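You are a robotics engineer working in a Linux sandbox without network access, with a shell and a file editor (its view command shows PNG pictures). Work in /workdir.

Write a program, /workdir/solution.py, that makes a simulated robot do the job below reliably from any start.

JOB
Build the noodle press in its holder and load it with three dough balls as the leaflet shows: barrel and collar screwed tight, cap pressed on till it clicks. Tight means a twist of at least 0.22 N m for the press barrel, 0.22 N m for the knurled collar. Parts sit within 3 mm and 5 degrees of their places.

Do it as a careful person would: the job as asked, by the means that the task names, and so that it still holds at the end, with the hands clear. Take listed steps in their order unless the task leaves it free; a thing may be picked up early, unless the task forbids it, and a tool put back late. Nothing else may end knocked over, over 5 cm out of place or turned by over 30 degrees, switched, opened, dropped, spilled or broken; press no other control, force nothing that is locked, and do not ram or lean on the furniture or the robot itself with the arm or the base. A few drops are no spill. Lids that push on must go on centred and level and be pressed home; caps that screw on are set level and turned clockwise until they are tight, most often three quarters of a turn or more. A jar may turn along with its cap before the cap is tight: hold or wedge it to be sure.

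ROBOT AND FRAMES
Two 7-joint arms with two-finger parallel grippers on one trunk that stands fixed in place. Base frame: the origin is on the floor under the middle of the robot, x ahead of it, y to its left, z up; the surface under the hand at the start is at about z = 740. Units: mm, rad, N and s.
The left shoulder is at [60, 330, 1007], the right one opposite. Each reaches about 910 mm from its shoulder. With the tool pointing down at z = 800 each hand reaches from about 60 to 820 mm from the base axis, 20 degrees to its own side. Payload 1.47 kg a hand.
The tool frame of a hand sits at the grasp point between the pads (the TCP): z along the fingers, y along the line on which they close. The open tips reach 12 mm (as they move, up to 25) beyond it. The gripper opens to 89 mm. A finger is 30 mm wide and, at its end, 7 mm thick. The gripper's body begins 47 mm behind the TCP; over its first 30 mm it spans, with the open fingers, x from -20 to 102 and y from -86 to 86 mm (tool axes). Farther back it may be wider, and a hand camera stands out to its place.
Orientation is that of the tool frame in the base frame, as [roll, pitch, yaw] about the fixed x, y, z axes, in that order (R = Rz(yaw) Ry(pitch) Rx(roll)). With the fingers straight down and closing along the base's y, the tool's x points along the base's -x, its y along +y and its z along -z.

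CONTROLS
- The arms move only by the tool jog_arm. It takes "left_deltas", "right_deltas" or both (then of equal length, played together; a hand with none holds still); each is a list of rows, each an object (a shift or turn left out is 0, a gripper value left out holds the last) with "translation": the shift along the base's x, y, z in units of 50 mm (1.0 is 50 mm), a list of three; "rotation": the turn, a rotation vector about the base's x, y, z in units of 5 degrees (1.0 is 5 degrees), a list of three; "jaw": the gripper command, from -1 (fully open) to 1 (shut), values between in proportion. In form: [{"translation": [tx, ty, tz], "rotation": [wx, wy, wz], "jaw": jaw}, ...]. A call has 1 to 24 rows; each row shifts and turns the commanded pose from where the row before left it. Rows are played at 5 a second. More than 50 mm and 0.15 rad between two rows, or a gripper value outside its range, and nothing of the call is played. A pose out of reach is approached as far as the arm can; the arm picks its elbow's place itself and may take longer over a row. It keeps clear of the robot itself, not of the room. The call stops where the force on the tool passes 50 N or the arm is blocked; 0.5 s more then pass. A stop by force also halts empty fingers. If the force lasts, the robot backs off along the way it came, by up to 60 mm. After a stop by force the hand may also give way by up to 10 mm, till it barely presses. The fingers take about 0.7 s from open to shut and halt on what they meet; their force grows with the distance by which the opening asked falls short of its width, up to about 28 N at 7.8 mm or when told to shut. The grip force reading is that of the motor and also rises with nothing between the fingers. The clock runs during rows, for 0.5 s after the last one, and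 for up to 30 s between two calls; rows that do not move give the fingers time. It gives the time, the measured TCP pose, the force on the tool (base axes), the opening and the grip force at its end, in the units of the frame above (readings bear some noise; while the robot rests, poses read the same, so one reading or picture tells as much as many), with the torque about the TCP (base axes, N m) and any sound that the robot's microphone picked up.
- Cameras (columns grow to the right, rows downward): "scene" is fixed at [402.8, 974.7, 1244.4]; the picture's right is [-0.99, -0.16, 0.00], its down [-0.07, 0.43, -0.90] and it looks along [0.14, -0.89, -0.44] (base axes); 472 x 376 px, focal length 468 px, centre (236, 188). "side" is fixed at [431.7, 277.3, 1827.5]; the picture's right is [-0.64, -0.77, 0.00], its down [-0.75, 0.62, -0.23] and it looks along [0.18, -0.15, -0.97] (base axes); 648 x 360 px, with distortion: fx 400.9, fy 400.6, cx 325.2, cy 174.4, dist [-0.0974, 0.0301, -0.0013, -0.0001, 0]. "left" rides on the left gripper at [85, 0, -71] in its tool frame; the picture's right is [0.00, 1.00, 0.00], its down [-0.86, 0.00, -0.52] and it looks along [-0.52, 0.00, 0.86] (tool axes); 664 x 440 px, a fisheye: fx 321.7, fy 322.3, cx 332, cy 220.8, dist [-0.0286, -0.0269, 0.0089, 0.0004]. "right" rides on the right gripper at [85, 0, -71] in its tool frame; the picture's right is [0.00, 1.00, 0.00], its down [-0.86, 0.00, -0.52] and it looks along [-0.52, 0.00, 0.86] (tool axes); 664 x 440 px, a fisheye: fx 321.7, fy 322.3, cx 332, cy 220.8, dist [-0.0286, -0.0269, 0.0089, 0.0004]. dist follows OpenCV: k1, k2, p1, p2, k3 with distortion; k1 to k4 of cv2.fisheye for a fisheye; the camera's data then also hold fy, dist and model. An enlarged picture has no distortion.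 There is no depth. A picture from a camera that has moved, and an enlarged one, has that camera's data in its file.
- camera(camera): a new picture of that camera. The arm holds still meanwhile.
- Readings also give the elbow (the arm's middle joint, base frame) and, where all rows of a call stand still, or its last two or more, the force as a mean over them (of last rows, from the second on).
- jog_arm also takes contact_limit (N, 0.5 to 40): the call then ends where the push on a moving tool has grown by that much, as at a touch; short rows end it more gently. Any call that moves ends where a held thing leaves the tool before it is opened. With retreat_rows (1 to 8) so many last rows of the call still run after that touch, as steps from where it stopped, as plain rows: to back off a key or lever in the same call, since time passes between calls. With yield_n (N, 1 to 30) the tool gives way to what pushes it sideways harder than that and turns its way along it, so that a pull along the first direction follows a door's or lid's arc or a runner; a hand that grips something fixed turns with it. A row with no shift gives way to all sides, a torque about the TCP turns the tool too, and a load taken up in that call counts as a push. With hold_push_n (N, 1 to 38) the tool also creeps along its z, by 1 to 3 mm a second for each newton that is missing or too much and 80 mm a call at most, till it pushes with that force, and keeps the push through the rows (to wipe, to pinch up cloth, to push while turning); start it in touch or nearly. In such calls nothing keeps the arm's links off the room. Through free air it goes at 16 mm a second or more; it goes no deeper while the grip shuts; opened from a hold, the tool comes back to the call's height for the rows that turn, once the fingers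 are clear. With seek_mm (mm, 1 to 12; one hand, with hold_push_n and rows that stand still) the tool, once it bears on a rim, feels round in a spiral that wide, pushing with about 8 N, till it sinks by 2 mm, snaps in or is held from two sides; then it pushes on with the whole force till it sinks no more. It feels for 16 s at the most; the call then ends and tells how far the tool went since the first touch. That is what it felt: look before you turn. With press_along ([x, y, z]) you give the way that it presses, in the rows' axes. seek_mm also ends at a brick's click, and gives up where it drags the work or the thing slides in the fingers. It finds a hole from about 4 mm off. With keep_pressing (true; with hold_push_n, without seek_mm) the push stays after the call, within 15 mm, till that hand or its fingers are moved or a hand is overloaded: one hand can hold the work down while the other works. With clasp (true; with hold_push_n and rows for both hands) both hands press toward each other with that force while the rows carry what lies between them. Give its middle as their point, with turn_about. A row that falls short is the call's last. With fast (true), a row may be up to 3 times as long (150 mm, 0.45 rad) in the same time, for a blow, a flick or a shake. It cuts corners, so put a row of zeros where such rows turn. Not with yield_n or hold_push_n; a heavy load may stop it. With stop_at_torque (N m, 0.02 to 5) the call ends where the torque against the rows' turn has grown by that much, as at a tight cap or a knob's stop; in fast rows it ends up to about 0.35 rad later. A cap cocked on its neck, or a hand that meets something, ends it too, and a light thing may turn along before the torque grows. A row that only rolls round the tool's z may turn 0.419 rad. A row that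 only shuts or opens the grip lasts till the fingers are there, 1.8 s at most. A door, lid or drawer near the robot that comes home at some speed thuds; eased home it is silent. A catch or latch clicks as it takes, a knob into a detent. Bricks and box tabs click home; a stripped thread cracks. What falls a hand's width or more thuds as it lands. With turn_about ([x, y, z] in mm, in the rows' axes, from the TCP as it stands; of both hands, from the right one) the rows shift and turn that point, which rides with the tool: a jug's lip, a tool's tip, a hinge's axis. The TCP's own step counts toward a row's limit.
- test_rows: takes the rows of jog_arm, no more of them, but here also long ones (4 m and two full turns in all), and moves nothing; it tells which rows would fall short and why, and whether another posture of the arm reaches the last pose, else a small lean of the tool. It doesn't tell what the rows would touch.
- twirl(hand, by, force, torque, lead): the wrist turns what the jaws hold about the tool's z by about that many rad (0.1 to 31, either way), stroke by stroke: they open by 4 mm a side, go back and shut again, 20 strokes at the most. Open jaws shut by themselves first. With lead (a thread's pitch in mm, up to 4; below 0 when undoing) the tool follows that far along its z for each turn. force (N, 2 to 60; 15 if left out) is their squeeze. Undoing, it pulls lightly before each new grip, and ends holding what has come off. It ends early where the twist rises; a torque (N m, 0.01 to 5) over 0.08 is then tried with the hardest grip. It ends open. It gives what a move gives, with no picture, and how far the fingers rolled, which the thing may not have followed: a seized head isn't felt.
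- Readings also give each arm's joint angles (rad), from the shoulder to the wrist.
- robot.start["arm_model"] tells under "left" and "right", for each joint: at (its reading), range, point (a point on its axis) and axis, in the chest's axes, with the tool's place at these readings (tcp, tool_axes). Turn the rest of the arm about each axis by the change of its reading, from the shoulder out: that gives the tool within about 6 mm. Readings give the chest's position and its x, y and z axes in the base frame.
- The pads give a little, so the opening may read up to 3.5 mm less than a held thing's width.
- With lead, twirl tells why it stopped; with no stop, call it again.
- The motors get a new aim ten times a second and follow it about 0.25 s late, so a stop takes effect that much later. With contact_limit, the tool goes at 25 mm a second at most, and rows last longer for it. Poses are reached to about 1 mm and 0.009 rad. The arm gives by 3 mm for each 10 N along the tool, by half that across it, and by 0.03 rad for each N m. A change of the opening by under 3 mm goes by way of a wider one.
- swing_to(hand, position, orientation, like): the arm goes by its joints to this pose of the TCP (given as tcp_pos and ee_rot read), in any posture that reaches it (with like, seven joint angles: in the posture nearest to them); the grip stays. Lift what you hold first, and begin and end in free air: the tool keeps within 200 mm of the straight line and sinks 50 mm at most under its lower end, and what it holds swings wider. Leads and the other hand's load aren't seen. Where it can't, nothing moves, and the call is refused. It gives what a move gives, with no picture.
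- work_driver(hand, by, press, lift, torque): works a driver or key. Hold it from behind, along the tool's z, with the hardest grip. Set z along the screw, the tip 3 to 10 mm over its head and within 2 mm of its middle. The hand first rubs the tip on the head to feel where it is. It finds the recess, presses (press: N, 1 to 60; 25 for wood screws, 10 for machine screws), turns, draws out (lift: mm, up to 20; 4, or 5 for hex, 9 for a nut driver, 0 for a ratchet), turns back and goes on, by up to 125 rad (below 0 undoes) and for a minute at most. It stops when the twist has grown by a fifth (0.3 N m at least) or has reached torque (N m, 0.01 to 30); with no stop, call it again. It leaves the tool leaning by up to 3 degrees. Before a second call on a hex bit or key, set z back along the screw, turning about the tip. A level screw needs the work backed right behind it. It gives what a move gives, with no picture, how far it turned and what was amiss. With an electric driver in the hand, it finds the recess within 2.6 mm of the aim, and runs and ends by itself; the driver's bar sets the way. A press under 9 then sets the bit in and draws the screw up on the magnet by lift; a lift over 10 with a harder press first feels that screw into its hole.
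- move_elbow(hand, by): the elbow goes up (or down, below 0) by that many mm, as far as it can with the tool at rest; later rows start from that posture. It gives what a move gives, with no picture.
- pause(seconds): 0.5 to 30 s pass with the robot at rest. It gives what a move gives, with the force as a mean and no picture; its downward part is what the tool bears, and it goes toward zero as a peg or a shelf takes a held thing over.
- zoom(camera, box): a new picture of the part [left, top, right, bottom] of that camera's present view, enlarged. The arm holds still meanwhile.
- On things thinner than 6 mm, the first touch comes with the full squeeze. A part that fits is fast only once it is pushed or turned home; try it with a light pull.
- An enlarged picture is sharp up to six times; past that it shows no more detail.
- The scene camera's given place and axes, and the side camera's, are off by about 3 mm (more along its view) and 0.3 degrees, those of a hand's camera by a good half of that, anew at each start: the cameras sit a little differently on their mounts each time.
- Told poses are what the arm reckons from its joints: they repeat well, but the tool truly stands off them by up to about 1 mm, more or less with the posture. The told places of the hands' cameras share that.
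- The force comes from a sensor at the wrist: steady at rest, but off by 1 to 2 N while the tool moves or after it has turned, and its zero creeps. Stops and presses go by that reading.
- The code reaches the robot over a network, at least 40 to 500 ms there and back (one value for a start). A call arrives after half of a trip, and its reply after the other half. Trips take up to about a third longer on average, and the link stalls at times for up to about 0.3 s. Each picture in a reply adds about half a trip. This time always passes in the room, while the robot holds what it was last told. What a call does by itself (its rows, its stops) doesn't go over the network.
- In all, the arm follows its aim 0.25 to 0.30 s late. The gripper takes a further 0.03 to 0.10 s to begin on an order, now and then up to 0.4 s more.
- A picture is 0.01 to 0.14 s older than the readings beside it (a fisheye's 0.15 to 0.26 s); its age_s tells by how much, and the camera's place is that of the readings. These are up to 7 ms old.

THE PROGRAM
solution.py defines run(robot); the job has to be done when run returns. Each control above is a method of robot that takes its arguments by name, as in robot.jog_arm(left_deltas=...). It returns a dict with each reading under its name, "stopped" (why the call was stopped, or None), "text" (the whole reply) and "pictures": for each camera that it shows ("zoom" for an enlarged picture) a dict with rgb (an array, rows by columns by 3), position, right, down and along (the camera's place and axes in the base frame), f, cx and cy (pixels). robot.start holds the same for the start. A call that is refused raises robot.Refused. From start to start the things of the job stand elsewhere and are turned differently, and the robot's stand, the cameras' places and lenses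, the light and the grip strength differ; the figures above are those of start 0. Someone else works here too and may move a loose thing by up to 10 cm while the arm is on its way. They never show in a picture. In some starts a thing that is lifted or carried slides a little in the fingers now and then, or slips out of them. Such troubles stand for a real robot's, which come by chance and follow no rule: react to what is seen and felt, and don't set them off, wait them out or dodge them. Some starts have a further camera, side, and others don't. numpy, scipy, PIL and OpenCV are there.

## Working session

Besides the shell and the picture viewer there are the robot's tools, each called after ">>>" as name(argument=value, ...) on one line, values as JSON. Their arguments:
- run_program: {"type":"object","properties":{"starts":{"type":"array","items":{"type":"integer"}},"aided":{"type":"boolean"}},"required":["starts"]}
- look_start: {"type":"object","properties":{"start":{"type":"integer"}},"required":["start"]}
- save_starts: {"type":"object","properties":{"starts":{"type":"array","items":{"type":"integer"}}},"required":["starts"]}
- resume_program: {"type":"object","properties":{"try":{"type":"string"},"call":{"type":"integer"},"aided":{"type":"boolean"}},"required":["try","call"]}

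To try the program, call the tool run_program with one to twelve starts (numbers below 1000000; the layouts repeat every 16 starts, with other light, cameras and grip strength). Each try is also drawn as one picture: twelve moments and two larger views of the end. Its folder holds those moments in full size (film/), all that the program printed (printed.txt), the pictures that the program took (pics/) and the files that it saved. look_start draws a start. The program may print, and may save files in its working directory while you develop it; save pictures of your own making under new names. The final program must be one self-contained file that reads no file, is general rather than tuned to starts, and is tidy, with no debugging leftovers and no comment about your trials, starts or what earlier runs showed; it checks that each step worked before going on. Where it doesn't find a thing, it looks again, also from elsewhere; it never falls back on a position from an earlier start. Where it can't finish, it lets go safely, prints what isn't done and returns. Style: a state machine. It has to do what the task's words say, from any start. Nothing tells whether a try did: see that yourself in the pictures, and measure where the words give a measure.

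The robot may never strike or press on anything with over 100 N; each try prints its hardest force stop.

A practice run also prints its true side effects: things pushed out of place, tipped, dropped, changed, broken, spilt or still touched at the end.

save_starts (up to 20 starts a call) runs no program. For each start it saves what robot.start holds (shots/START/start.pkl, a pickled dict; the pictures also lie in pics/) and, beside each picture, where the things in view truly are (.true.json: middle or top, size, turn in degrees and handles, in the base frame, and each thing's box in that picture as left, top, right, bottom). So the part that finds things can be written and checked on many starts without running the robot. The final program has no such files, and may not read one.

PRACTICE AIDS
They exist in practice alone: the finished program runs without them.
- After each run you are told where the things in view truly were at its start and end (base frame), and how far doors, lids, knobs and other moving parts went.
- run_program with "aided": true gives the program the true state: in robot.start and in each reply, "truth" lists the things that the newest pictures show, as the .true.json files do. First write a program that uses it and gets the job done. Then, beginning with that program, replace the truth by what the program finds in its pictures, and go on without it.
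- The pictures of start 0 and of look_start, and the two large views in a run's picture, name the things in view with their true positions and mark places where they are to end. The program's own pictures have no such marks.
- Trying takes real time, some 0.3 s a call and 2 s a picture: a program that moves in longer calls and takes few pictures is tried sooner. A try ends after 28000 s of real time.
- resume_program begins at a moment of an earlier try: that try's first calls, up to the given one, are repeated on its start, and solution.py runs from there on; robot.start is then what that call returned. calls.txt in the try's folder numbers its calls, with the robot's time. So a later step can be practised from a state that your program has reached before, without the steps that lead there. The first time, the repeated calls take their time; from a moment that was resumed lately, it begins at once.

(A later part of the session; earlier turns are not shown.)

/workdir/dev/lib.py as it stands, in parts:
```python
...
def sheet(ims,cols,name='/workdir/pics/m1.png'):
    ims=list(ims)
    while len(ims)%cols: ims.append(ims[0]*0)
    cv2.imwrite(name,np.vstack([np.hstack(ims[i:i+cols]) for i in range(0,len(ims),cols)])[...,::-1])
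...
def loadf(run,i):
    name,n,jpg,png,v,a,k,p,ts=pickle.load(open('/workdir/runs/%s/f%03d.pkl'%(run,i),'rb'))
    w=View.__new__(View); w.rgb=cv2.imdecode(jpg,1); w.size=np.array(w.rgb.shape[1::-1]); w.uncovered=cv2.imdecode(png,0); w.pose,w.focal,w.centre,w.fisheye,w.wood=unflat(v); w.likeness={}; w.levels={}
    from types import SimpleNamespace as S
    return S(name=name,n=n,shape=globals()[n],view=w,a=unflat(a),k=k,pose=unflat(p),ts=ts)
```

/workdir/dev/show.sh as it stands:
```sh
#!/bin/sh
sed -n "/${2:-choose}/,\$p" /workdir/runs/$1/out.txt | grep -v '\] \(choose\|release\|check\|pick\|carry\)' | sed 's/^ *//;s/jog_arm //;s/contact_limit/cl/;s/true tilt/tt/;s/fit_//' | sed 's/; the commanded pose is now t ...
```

>>> run_program(starts=[5,6,7], aided=true)

```text
start 5: the program ran to its end; ended at 998 s after 415 calls; force stops 8, the hardest at 79 N; side effects: none; picture: runs/022_start5/film.png
truly, at the start (base frame, mm): six-sided die ring middle [473.0, 233.0, 757.0], turned -69.0 degrees; seven-hole die middle [461.0, 123.0, 747.0], turned 60.0 degrees; rubber seal middle [632.0, 270.0, 749.0], turned 75.0 degrees; dark handle yoke middle [735.0, 204.0, 749.0], turned -93.0 degrees; stiff dough ball middle [521.0, -266.0, 762.0], turned 48.0 degrees; stiff dough ball middle [592.0, -173.0, 754.0], turned -79.0 degrees; stiff dough ball middle [672.0, -318.0, 754.0], turned 88.0 degrees; plunger peg middle [525.0, -28.0, 792.0], turned 146.0 degrees; pale plunger bar middle [738.0, -185.0, 748.0], turned -87.0 degrees; press barrel middle [576.0, 121.0, 803.0], turned -129.0 degrees; knurled collar middle [426.0, -27.0, 747.0], turned 38.0 degrees; plunger cap middle [589.0, -353.0, 750.0], turned 114.0 degrees
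truly, at the end (base frame, mm): six-sided die ring middle [595.0, -30.0, 771.0], turned -149.0 degrees; seven-hole die middle [595.0, -30.0, 789.0], turned 30.0 degrees; rubber seal middle [595.0, -29.0, 776.0], turned -105.0 degrees; dark handle yoke middle [595.0, -30.0, 880.0], turned -91.0 degrees; stiff dough ball middle [600.0, -31.0, 810.0], turned -176.0 degrees; stiff dough ball middle [600.0, -29.0, 863.0], turned -93.0 degrees; stiff dough ball middle [591.0, -29.0, 836.0], turned 164.0 degrees; plunger peg middle [455.0, -121.0, 792.0], turned 67.0 degrees; pale plunger bar middle [456.0, -121.0, 823.0], turned -121.0 degrees; press barrel middle [595.0, -30.0, 842.0], turned -168.0 degrees; knurled collar middle [595.0, -30.0, 896.0], turned 23.0 degrees; plunger cap middle [455.0, -122.0, 843.0], turned 36.0 degrees
cap: it is not seen in its place
cap: the peg is not seen where it should be
cap: the peg is not seen where it should be
cap: the right arm stopped on its way: stopped in row 13 (right hand): the force on the tool passed its limit at 58 N (the readings are from after the stop); the commanded pose is now the measured one
cap: the right arm stopped on its way: stopped in row 3 (right hand): the force on the tool passed its limit at 79 N (the readings are from after the stop); the commanded pose is now the measured one
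cap: the right arm stopped on its way: stopped in row 3 (right hand): the force on the tool passed its limit at 68 N (the readings are from after the stop); the commanded pose is now the measured one
cap: the right arm stopped on its way: stopped in row 3 (right hand): the force on the tool passed its limit at 67 N (the readings are from after the stop); the commanded pose is now the measured one
cap: the right arm stopped on its way: stopped in row 3 (right hand): the force on the tool passed its limit at 72 N (the readings are from after the stop); the commanded pose is now the measured one
cap: the right arm stopped on its way: stopped in row 3 (right hand): the force on the tool passed its limit at 73 N (the readings are from after the stop); the commanded pose is now the measured one
cap: the right arm stopped on its way: stopped in row 3 (right hand): the force on the tool passed its limit at 70 N (the readings are from after the stop); the commanded pose is now the measured one
Not done: cap

start 6: the program ran to its end; ended at 1182 s after 518 calls; force stops 1, the hardest at 50 N; side effects: none; picture: runs/022_start6/film.png
truly, at the start (base frame, mm): six-sided die ring middle [536.0, 211.0, 757.0], turned 171.0 degrees; seven-hole die middle [454.0, 367.0, 747.0], turned 46.0 degrees; rubber seal middle [625.0, 366.0, 742.0], turned 89.0 degrees; dark handle yoke middle [787.0, 358.0, 749.0], turned -92.0 degrees; stiff dough ball middle [708.0, 277.0, 754.0], turned 23.0 degrees; stiff dough ball middle [680.0, -244.0, 754.0], turned 137.0 degrees; stiff dough ball middle [522.0, -6.0, 754.0], turned -61.0 degrees; plunger peg middle [685.0, -157.0, 792.0], turned 61.0 degrees; pale plunger bar middle [792.0, -32.0, 748.0], turned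 80.0 degrees; press barrel middle [628.0, 282.0, 803.0], turned -75.0 degrees; knurled collar middle [436.0, -104.0, 747.0], turned 156.0 degrees; plunger cap middle [673.0, -50.0, 750.0], turned 7.0 degrees
truly, at the end (base frame, mm): six-sided die ring middle [645.0, 120.0, 771.0], turned -152.0 degrees; seven-hole die middle [645.0, 120.0, 789.0], turned 86.0 degrees; rubber seal middle [645.0, 119.0, 776.0], turned -66.0 degrees; dark handle yoke middle [645.0, 120.0, 880.0], turned -91.0 degrees; stiff dough ball middle [650.0, 120.0, 810.0], turned 97.0 degrees; stiff dough ball middle [650.0, 119.0, 862.0], turned 103.0 degrees; stiff dough ball middle [640.0, 121.0, 836.0], turned -148.0 degrees; plunger peg middle [643.0, 120.0, 928.0], turned 53.0 degrees; pale plunger bar middle [642.0, 120.0, 959.0], turned 89.0 degrees; press barrel middle [645.0, 120.0, 842.0], turned -101.0 degrees; knurled collar middle [645.0, 120.0, 896.0], turned -171.0 degrees; plunger cap middle [640.0, 120.0, 978.0], turned 171.0 degrees
seal: the fingers met something on the way down
seal: the fingers met something on the way down
seal: the fingers met something on the way down
seal: the left arm stopped on its way: stopped in row 13 (left hand): the held thing left the tool; the commanded pose is now the measured one
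bar: the right arm stopped on its way: stopped in row 10 (right hand): the held thing left the tool; the commanded pose is now the measured one
The press is built and loaded.

start 7: the program ran to its end; ended at 881 s after 399 calls; force stops 0; side effects: none; picture: runs/022_start7/film.png
truly, at the start (base frame, mm): six-sided die ring middle [360.0, 261.0, 757.0], turned -122.0 degrees; seven-hole die middle [538.0, 302.0, 747.0], turned -98.0 degrees; rubber seal middle [588.0, 402.0, 749.0], turned 90.0 degrees; dark handle yoke middle [723.0, 233.0, 749.0], turned 88.0 degrees; stiff dough ball middle [441.0, -72.0, 754.0], turned 90.0 degrees; stiff dough ball middle [384.0, -212.0, 754.0], turned -37.0 degrees; stiff dough ball middle [526.0, 148.0, 754.0], turned -40.0 degrees; plunger peg middle [592.0, -210.0, 792.0], turned 120.0 degrees; pale plunger bar middle [688.0, -104.0, 748.0], turned -93.0 degrees; press barrel middle [626.0, 286.0, 803.0], turned -118.0 degrees; knurled collar middle [595.0, -60.0, 747.0], turned -111.0 degrees; plunger cap middle [464.0, 195.0, 750.0], turned -164.0 degrees; press leaflet middle [911.0, 167.0, 873.0], turned -90.0 degrees
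truly, at the end (base frame, mm): six-sided die ring middle [595.0, 120.0, 771.0], turned -149.0 degrees; seven-hole die middle [595.0, 120.0, 789.0], turned 33.0 degrees; rubber seal middle [595.0, 120.0, 776.0], turned 47.0 degrees; dark handle yoke middle [595.0, 120.0, 880.0], turned 94.0 degrees; stiff dough ball middle [598.0, 124.0, 836.0], turned 146.0 degrees; stiff dough ball middle [592.0, 116.0, 862.0], turned -47.0 degrees; stiff dough ball middle [592.0, 116.0, 810.0], turned 35.0 degrees; plunger peg middle [596.0, 122.0, 928.0], turned 120.0 degrees; pale plunger bar middle [597.0, 123.0, 959.0], turned -91.0 degrees; press barrel middle [595.0, 120.0, 842.0], turned -110.0 degrees; knurled collar middle [595.0, 120.0, 896.0], turned -79.0 degrees; plunger cap middle [596.0, 125.0, 978.0], turned -149.0 degrees; purple lined steaming tray middle [580.0, -395.0, 765.0], turned -96.0 degrees
die: the left arm stopped on its way: stopped in row 14 (left hand): the held thing left the tool; the commanded pose is now the measured one
collar: the fingers met something on the way down
The press is built and loaded.
```

```bash
cd /workdir/dev && ./show.sh 022_start5 "approach cap" 200 | grep -v 'refine' | head -44; echo; grep -B9 -A5 'passed its limit' ../runs/022_start6/out.txt | cut -c1-220
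```

```text
[349 t=886 cpu=83] approach cap
#93 loose CAP [ 588.1 -351.4  750.5] tilt 0.0 yaw -0.0 e 0.96 c 1.00 err [-0.9  1.6  0.5] tt 0 yaw 114.0
plan right cost 0.6 grasp 0.0 lean 0 twist 73 open 42 
#95 freely CAP [ 563.3  -80.3 1011.5] tilt 2.4 yaw -45.2 e 0.96 c 0.65 err [0.3 1.7 0.5] tt 2 yaw 68.0
#96 freely PEG [591.0 -34.9 934.7] tilt 6.3 yaw -0.3 e 0.61 c 0.90 err [-2.0 -3.9  5.7] tt 3 yaw 98.0
load [ 0.9 -0.8 27.8] w 25.5 twist 146
[363 t=913 cpu=86] insert cap
[369 t=927 cpu=86] press cap
370 {'hold_push_n': 12} [592.1, -30.2, 995.1] F [1.3, 2.5, 10.2] w 25.5
371 {'hold_push_n': 15} [591.7, -30.0, 993.8] F [0.5, 3.7, 14.4] w 25.5 heard: snap
#97 freely CAP [589.9 -30.0 977.5] tilt 4.2 yaw 90.1 e 0.95 c 0.96 err [-0.1  0.0  0.5] tt 4 yaw 71.0
TROUBLE it is not seen in its place
[375 t=937 cpu=86] recover cap
[375 t=937 cpu=86] search cap
#98 loose CAP [589.6 -29.8 977.1] tilt 5.8 yaw -45.5 e 0.95 c 0.96 err [-0.4  0.2  0.1] tt 4 yaw 71.0
[376 t=937 cpu=87] approach cap
#99 loose CAP [589.5 -30.4 976.9] tilt 4.3 yaw -45.4 e 0.99 c 1.00 err [-0.5 -0.4 -0.1] tt 4 yaw 71.0
plan right cost 1.0 grasp 0.0 lean 0 twist 120 open 42 
#101 freely CAP [ 577.0  -78.1 1018.7] tilt 11.6 yaw -59.6 e 0.91 c 0.74 err [-0.0  1.9  0.7] tt 8 yaw 56.0
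#102 freely PEG [588.3 -27.5 934.6] tilt 1.0 yaw -0.0 e 0.04 c 0.91 err [ 12.3  59.5 -34.4] tt 8 yaw 85.0
TROUBLE the peg is not seen where it should be
load [ 0.3 -0.8 27.8] w 25.5 twist 133
[390 t=958 cpu=89] recover cap
#104 freely CAP [ 577.5  -79.0 1017.7] tilt 11.6 yaw -59.6 e 0.96 c 0.81 err [-0.5  2.0  0.7] tt 8 yaw 56.0
#105 freely PEG [589.5 -27.6 935.0] tilt 1.8 yaw 0.0 e 0.03 c 0.92 err [ 13.5  60.4 -33.0] tt 8 yaw 85.0
TROUBLE the peg is not seen where it should be
load [ 0.3 -0.7 27.8] w 25.5 twist 133
[394 t=962 cpu=90] recover cap
[395 t=965 cpu=90] set_aside cap
396 {} [455.3, -119.3, 858.0] F [-0.3, -0.1, 1.6] w 25.5 stops so far: 1, the hardest at 58 N stopped in row 13 (right hand): the force on the tool passed its limit at 58 N (the readings are from afte
TROUBLE the right arm stopped on its way: stopped in row 13 (right hand): the force on the tool passed its limit at 58 N (the readings are from after the stop)
[396 t=970 cpu=91] recover cap
397 {'cl': 12} [455.3, -119.3, 858.0] F [-0.3, -0.6, 0.5] w 25.5 stops so far: 1, the hardest at 58 N
[397 t=971 cpu=91] set_aside cap
398 {} [457.8, -120.0, 857.7] F [-0.4, 0.0, -2.5] w 25.5 heard: pop stops so far: 2, the hardest at 79 N stopped in row 3 (right hand): the force on the tool passed its limit at 79 N (the readings are
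TROUBLE the right arm stopped on its way: stopped in row 3 (right hand): the force on the tool passed its limit at 79 N (the readings are from after the stop)
[398 t=972 cpu=91] recover cap
399 {'cl': 12} [460.0, -119.6, 858.7] F [-0.3, -0.5, 4.1] w 25.5 stops so far: 2, the hardest at 79 N
[399 t=973 cpu=91] set_aside cap
400 {} [462.1, -118.1, 859.0] F [0.5, 0.2, 3.6] w 25.5 stops so far: 3, the hardest at 79 N stopped in row 3 (right hand): the force on the tool passed its limit at 68 N (the readings are from after t
TROUBLE the right arm stopped on its way: stopped in row 3 (right hand): the force on the tool passed its limit at 68 N (the readings are from after the stop)
[400 t=975 cpu=92] recover cap
401 {'cl': 12} [462.6, -118.6, 859.0] F [-1.0, -0.6, 4.7] w 25.5 stops so far: 3, the hardest at 79 N
[401 t=976 cpu=92] set_aside cap

     #100 fit_loose BALL [ 786.6 -416.1  753.9] tilt 0.0 yaw 0.0 e 0.48 c 0.76 err [ 106.6 -172.1   -0.1] true tilt 0 yaw 137.0
     #101 fit_loose BALL [ 789.0 -458.2  771.0] tilt 0.0 yaw -0.0 e 0.33 c 0.86 err [ 109.0 -214.2   17.0] true tilt 0 yaw 137.0
     #102 fit_loose BALL [ 878.0 -443.8  753.8] tilt 0.0 yaw 0.0 e 0.15 c 0.98 err [ 198.0 -199.8   -0.2] true tilt 0 yaw 137.0
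     #103 fit_loose BALL [521.6  -6.6 753.8] tilt 0.0 yaw -0.0 e 0.94 c 0.99 err [-0.4 -0.6 -0.2] true tilt 0 yaw -61.0
[381 t=907 cpu=99] choose dough ball 2
[381 t=907 cpu=99] approach dough ball 2
     #104 fit_loose BALL [523.1  -6.1 753.9] tilt 0.0 yaw -0.0 e 0.94 c 0.89 err [ 1.1 -0.1 -0.1] true tilt 0 yaw -61.0
     plan left cost 2.4 grasp 0.0 lean 0 twist 141 open 44 
[385 t=921 cpu=101] pick dough ball 2
     392 jog_arm {} [524.9, -6.2, 773.2] F [-1.1, -0.8, 0.5] w 27.9 stops so far: 1, the hardest at 50 N stopped in row 1 (left hand): the force on the tool passed its limit at 50 N (the readings are from after the stop)
     393 jog_arm {'contact_limit': 12} [524.8, -5.9, 803.8] F [0.0, -0.1, -0.2] w 27.9 stops so far: 1, the hardest at 50 N
[393 t=933 cpu=101] carry dough ball 2
     394 jog_arm {} [606.7, 158.0, 955.5] F [0.0, -0.2, 0.3] w 27.9 stops so far: 1, the hardest at 50 N
     #105 refine BALL [606.8 158.3 937.2] tilt 0.2 yaw 30.0 e 0.96 c 0.26 err [-0.2  0.3  1.2] true tilt 2 yaw -31.0
     #106 fit_freely BALL [606.7 158.5 936.9] tilt 0.2 yaw 30.0 e 0.97 c 0.26 err [-0.3  0.5  0.9] true tilt 2 yaw -31.0
```

```bash
cd /workdir/dev && ./show.sh 022_start6 "approach seal" 170 | grep -v 'refine\|recover\|search\|TROUBLE' | head -24; echo; ./show.sh 022_start7 "approach collar" 170 | grep -v 'refine\|recover\|search\|TROUBLE\|twirl' | sed '/approach dough ball 2/,$d' | head -60
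```

```text
[132 t=232 cpu=43] approach seal
#50 loose SEAL [625.3 365.0 742.5] tilt 0.0 yaw 0.0 e 0.88 c 0.99 err [ 0.3 -1.0  0.5] tt 0 yaw 89.0
plan left cost 3.1 grasp 0.6 lean 15 twist 246 open 73 
137 {'cl': 4} [625.5, 364.1, 770.0] F [0.8, 0.0, 0.4] w 73.3 touch
#51 loose SEAL [625.5 365.0 742.5] tilt 0.0 yaw 0.0 e 0.91 c 1.00 err [ 0.5 -1.0  0.5] tt 0 yaw 89.0
[140 t=250 cpu=46] approach seal
#52 loose SEAL [625.5 365.2 742.5] tilt 0.0 yaw 0.0 e 0.89 c 1.00 err [ 0.5 -0.8  0.5] tt 0 yaw 89.0
plan left cost 4.0 grasp 0.6 lean 15 twist 275 open 73 
145 {'cl': 4} [626.3, 364.4, 770.8] F [-0.6, -0.9, 2.0] w 73.3 touch
#53 loose SEAL [625.6 364.9 742.5] tilt 0.0 yaw 0.0 e 0.85 c 1.00 err [ 0.6 -1.1  0.5] tt 0 yaw 89.0
[148 t=265 cpu=49] approach seal
#54 loose SEAL [625.2 365.5 742.5] tilt 0.0 yaw 0.0 e 0.92 c 0.99 err [ 0.2 -0.5  0.5] tt 0 yaw 89.0
plan left cost 5.0 grasp 0.6 lean 15 twist 246 open 73 
153 {'cl': 4} [625.0, 364.6, 770.7] F [0.7, -0.1, 0.7] w 73.3 touch
#55 loose SEAL [625.4 365.0 742.5] tilt 0.0 yaw 0.0 e 0.89 c 0.99 err [ 0.4 -1.0  0.5] tt 0 yaw 89.0
[156 t=281 cpu=51] approach seal
#56 loose SEAL [626.1 366.0 742.5] tilt 0.0 yaw -0.0 e 0.83 c 1.00 err [ 1.1 -0.0  0.5] tt 0 yaw 89.0
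plan left cost 5.5 grasp 0.6 lean 15 twist 38 open 73 
169 {} [659.1, 360.1, 934.4] F [-0.4, -0.3, 0.5] w 0.0 heard: thud stopped in row 13 (left hand): the held thing left the tool
load [-8.7  0.0 23.8] w 0.0 twist 57
#57 loose SEAL [672.8 410.5 750.0] tilt 13.5 yaw -0.4 e 0.94 c 1.00 err [ 0.8 -0.5  1.0] tt 13 yaw 54.0
[173 t=313 cpu=56] approach seal
#58 loose SEAL [672.1 410.9 749.8] tilt 13.4 yaw -0.4 e 0.95 c 1.00 err [ 0.1 -0.1  0.8] tt 13 yaw 54.0
plan left cost 1.5 grasp 0.0 lean 0 twist 241 open 73 

[166 t=365 cpu=46] approach collar
#50 loose COLLAR [595.5 -61.0 747.0] tilt 0.0 yaw 0.0 e 0.67 c 1.00 err [ 0.5 -1.0 -0.0] tt 0 yaw -111.0
plan left cost 3.5 grasp 0.0 lean 0 twist 171 open 74 aside
171 {'cl': 4} [596.0, -60.5, 769.7] F [-1.4, 0.1, 2.2] w 74.3 touch
#51 loose COLLAR [605.9 -55.6 747.0] tilt 0.0 yaw 0.0 e 0.04 c 0.15 err [  0.9 -54.6  -0.0] tt 0 yaw -116.0
#52 loose COLLAR [605.2  -2.6 747.0] tilt 0.0 yaw 0.0 e 0.75 c 0.99 err [ 0.2 -1.6 -0.0] tt 0 yaw -116.0
[176 t=380 cpu=51] approach collar
#53 loose COLLAR [604.1  -2.4 747.0] tilt 0.0 yaw 0.0 e 0.63 c 1.00 err [-0.9 -1.4 -0.0] tt 0 yaw -116.0
plan left cost 3.3 grasp 0.0 lean 0 twist 121 open 74 aside
[185 t=398 cpu=52] set_aside collar
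188 {'cl': 3} [410.9, 40.0, 764.6] F [0.0, 0.1, 0.1] w 58.0 touch
#54 loose COLLAR [409.7  39.9 747.0] tilt 0.0 yaw 14.9 e 0.81 c 1.00 err [-0.3 -1.1 -0.0] tt 0 yaw -101.0
[192 t=410 cpu=58] approach yoke
#55 loose YOKE [722.4 233.1 749.0] tilt 0.0 yaw 88.4 e 0.79 c 0.89 err [-0.6  0.1 -0.0] tt 0 yaw 88.0
plan left cost 2.0 grasp 0.0 lean 0 twist 97 open 88 
#57 freely YOKE [524.9 119.9 932.4] tilt 6.8 yaw 91.2 e 0.44 c 0.60 err [-0.1  0.9  2.4] tt 0 yaw 94.0
load [ 0.4  1.0 24.7] w 72.0 twist 115
#59 freely YOKE [525.1 123.0 934.8] tilt 0.1 yaw 90.4 e 0.81 c 0.74 err [-0.9  0.0 -0.2] tt 0 yaw 90.0
#60 level BARREL [594.8 119.7 842.5] tilt 0.0 yaw 90.2 e 0.85 c 0.85 err [-0.2 -0.3  0.5] tt 0 yaw -112.0
load [-0.2  0.4 24.7] w 72.0 twist 111
[208 t=439 cpu=61] insert yoke
214 {'cl': 4} [595.6, 119.8, 895.2] F [-0.1, 0.0, 0.2] w 72.0 touch
#61 freely YOKE [594.8 120.6 878.1] tilt 0.3 yaw 92.9 e 0.83 c 0.81 err [-1.2  0.6 -1.9] tt 0 yaw 93.0
[218 t=457 cpu=61] accept yoke
[218 t=457 cpu=61] approach collar
#62 loose COLLAR [410.0  40.2 747.0] tilt 0.0 yaw 14.9 e 0.75 c 1.00 err [-0.0 -0.8 -0.0] tt 0 yaw -101.0
plan left cost 0.6 grasp 0.0 lean 0 twist 144 open 74 
#64 freely COLLAR [554.9 157.6 931.6] tilt 0.5 yaw 45.3 e 0.95 c 0.98 err [-0.1 -0.4 -1.4] tt 0 yaw -71.0
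#65 level BARREL [595.4 119.0 842.5] tilt 0.0 yaw 90.2 e 0.88 c 0.77 err [ 0.4 -1.0  0.5] tt 0 yaw -112.0
load [-0.9  0.9 23.2] w 58.0 twist 154
[228 t=476 cpu=64] insert collar
231 {'cl': 4} [596.6, 119.0, 921.3] F [-1.7, 0.1, -0.1] w 58.0 touch
[231 t=484 cpu=64] screw collar
232 {'hold_push_n': 8} [597.2, 118.8, 921.3] F [-3.6, 0.2, 7.9] w 58.0
#66 freely COLLAR [594.4 119.2 894.6] tilt 0.5 yaw 90.2 e 0.89 c 0.78 err [-0.6 -0.8 -1.4] tt 0 yaw -78.0
[240 t=588 cpu=64] accept collar
[240 t=588 cpu=64] square collar
#67 freely YOKE [595.1 119.7 879.0] tilt 2.3 yaw 95.2 e 0.72 c 0.77 err [ 0.1 -0.3 -1.0] tt 0 yaw 95.0
247 {'stop_at_torque': 0.1} [595.4, 118.7, 889.8] F [0.2, -0.1, 0.1] w 72.0 stopped in row 3 (left hand): the torque grew by the amount asked
#68 freely YOKE [594.6 119.1 879.1] tilt 0.3 yaw 94.7 e 0.84 c 0.79 err [-0.4 -0.9 -0.9] tt 0 yaw 95.0
256 {'stop_at_torque': 0.1} [595.3, 119.0, 890.0] F [-0.3, 0.4, -0.1] w 72.0 stopped in row 3 (left hand): the torque grew by the amount asked
[258 t=628 cpu=67] approach dough ball 1
#69 loose BALL [525.3 149.3 753.8] tilt 0.0 yaw -0.0 e 0.87 c 0.98 err [-0.7  1.3 -0.2] tt 0 yaw -40.0
plan left cost 5.5 grasp 1.6 lean 30 twist 28 open 44 
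#71 freely BALL [606.6 164.8 941.7] tilt 0.3 yaw 75.3 e 0.98 c 0.91 err [-0.4  1.8 -0.3] tt 1 yaw 35.0
#72 level BARREL [593.9 120.7 842.5] tilt 0.0 yaw 90.2 e 0.75 c 0.85 err [-1.1  0.7  0.5] tt 0 yaw -110.0
load [12.1  1.5 32.2] w 27.6 twist 105
[268 t=653 cpu=72] insert dough ball 1
#73 level BARREL [594.4 120.4 842.5] tilt 0.0 yaw 90.2 e 0.92 c 0.60 err [-0.6  0.4  0.5] tt 0 yaw -110.0
[279 t=669 cpu=72] accept dough ball 1
```

```bash
cd /workdir/dev && sed -n '1,/choose/p' ../runs/022_start6/out.txt | grep 'e 0.[6-9]' | grep 'BALL\|DIE' | cut -c1-130; cat > t14.py <<'E'
from lib import *
ims=[]
for sn,fi,c in (('132',50,(625,365)),('381',104,(522,-6))):
    s=pickle.load(open(f'/workdir/runs/022_start6/s{sn}.pkl','rb'))
    b=np.unpackbits(s['bare'])[:320*561].reshape(320,561)*255; i,j=int((c[0]-200)/2.5),int((c[1]+700)/2.5)
    ims.append(cv2.resize(np.dstack([b[i-40:i+40,j-40:j+40][::-1,::-1]]*3),(300,300),interpolation=0))
    ims.append(cv2.resize(loadf('022_start6',fi).view.rgb,(300,300),interpolation=cv2.INTER_AREA))
for i in (96,): ims.append(cv2.resize(loadf('022_start5',i).view.rgb,(300,300),interpolation=cv2.INTER_AREA)); ims.append(cv2.imread('/workdir/runs/022_start5/f096.jpg')[...,::-1])
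ims.append(cv2.imread('/workdir/runs/022_start7/f057.jpg')[...,::-1]);ims.append(cv2.imread('/workdir/runs/022_start7/f053.jpg')[...,::-1])
sheet(ims,4)
E
python3 t14.py
```

```text
     #16 fit_loose DIE [ 748.2 -244.4  747.0] tilt 0.0 yaw 29.6 e 0.86 c 1.00 err [ 294.2 -611.4    0.0] true tilt 0 yaw 46.0
     #18 fit_loose BALL [707.0 278.4 753.8] tilt 0.0 yaw -0.0 e 0.93 c 1.00 err [-1.0  1.4 -0.2] true tilt 0 yaw 23.0
     #20 fit_loose BALL [ 785.1 -280.3  764.1] tilt 0.0 yaw 0.0 e 0.64 c 0.80 err [105.1 -36.3  10.1] true tilt 0 yaw 137.0
     #22 fit_loose BALL [ 681.0 -244.9  753.8] tilt 0.0 yaw -0.0 e 0.90 c 1.00 err [ 1.0 -0.9 -0.2] true tilt 0 yaw 137.0
```

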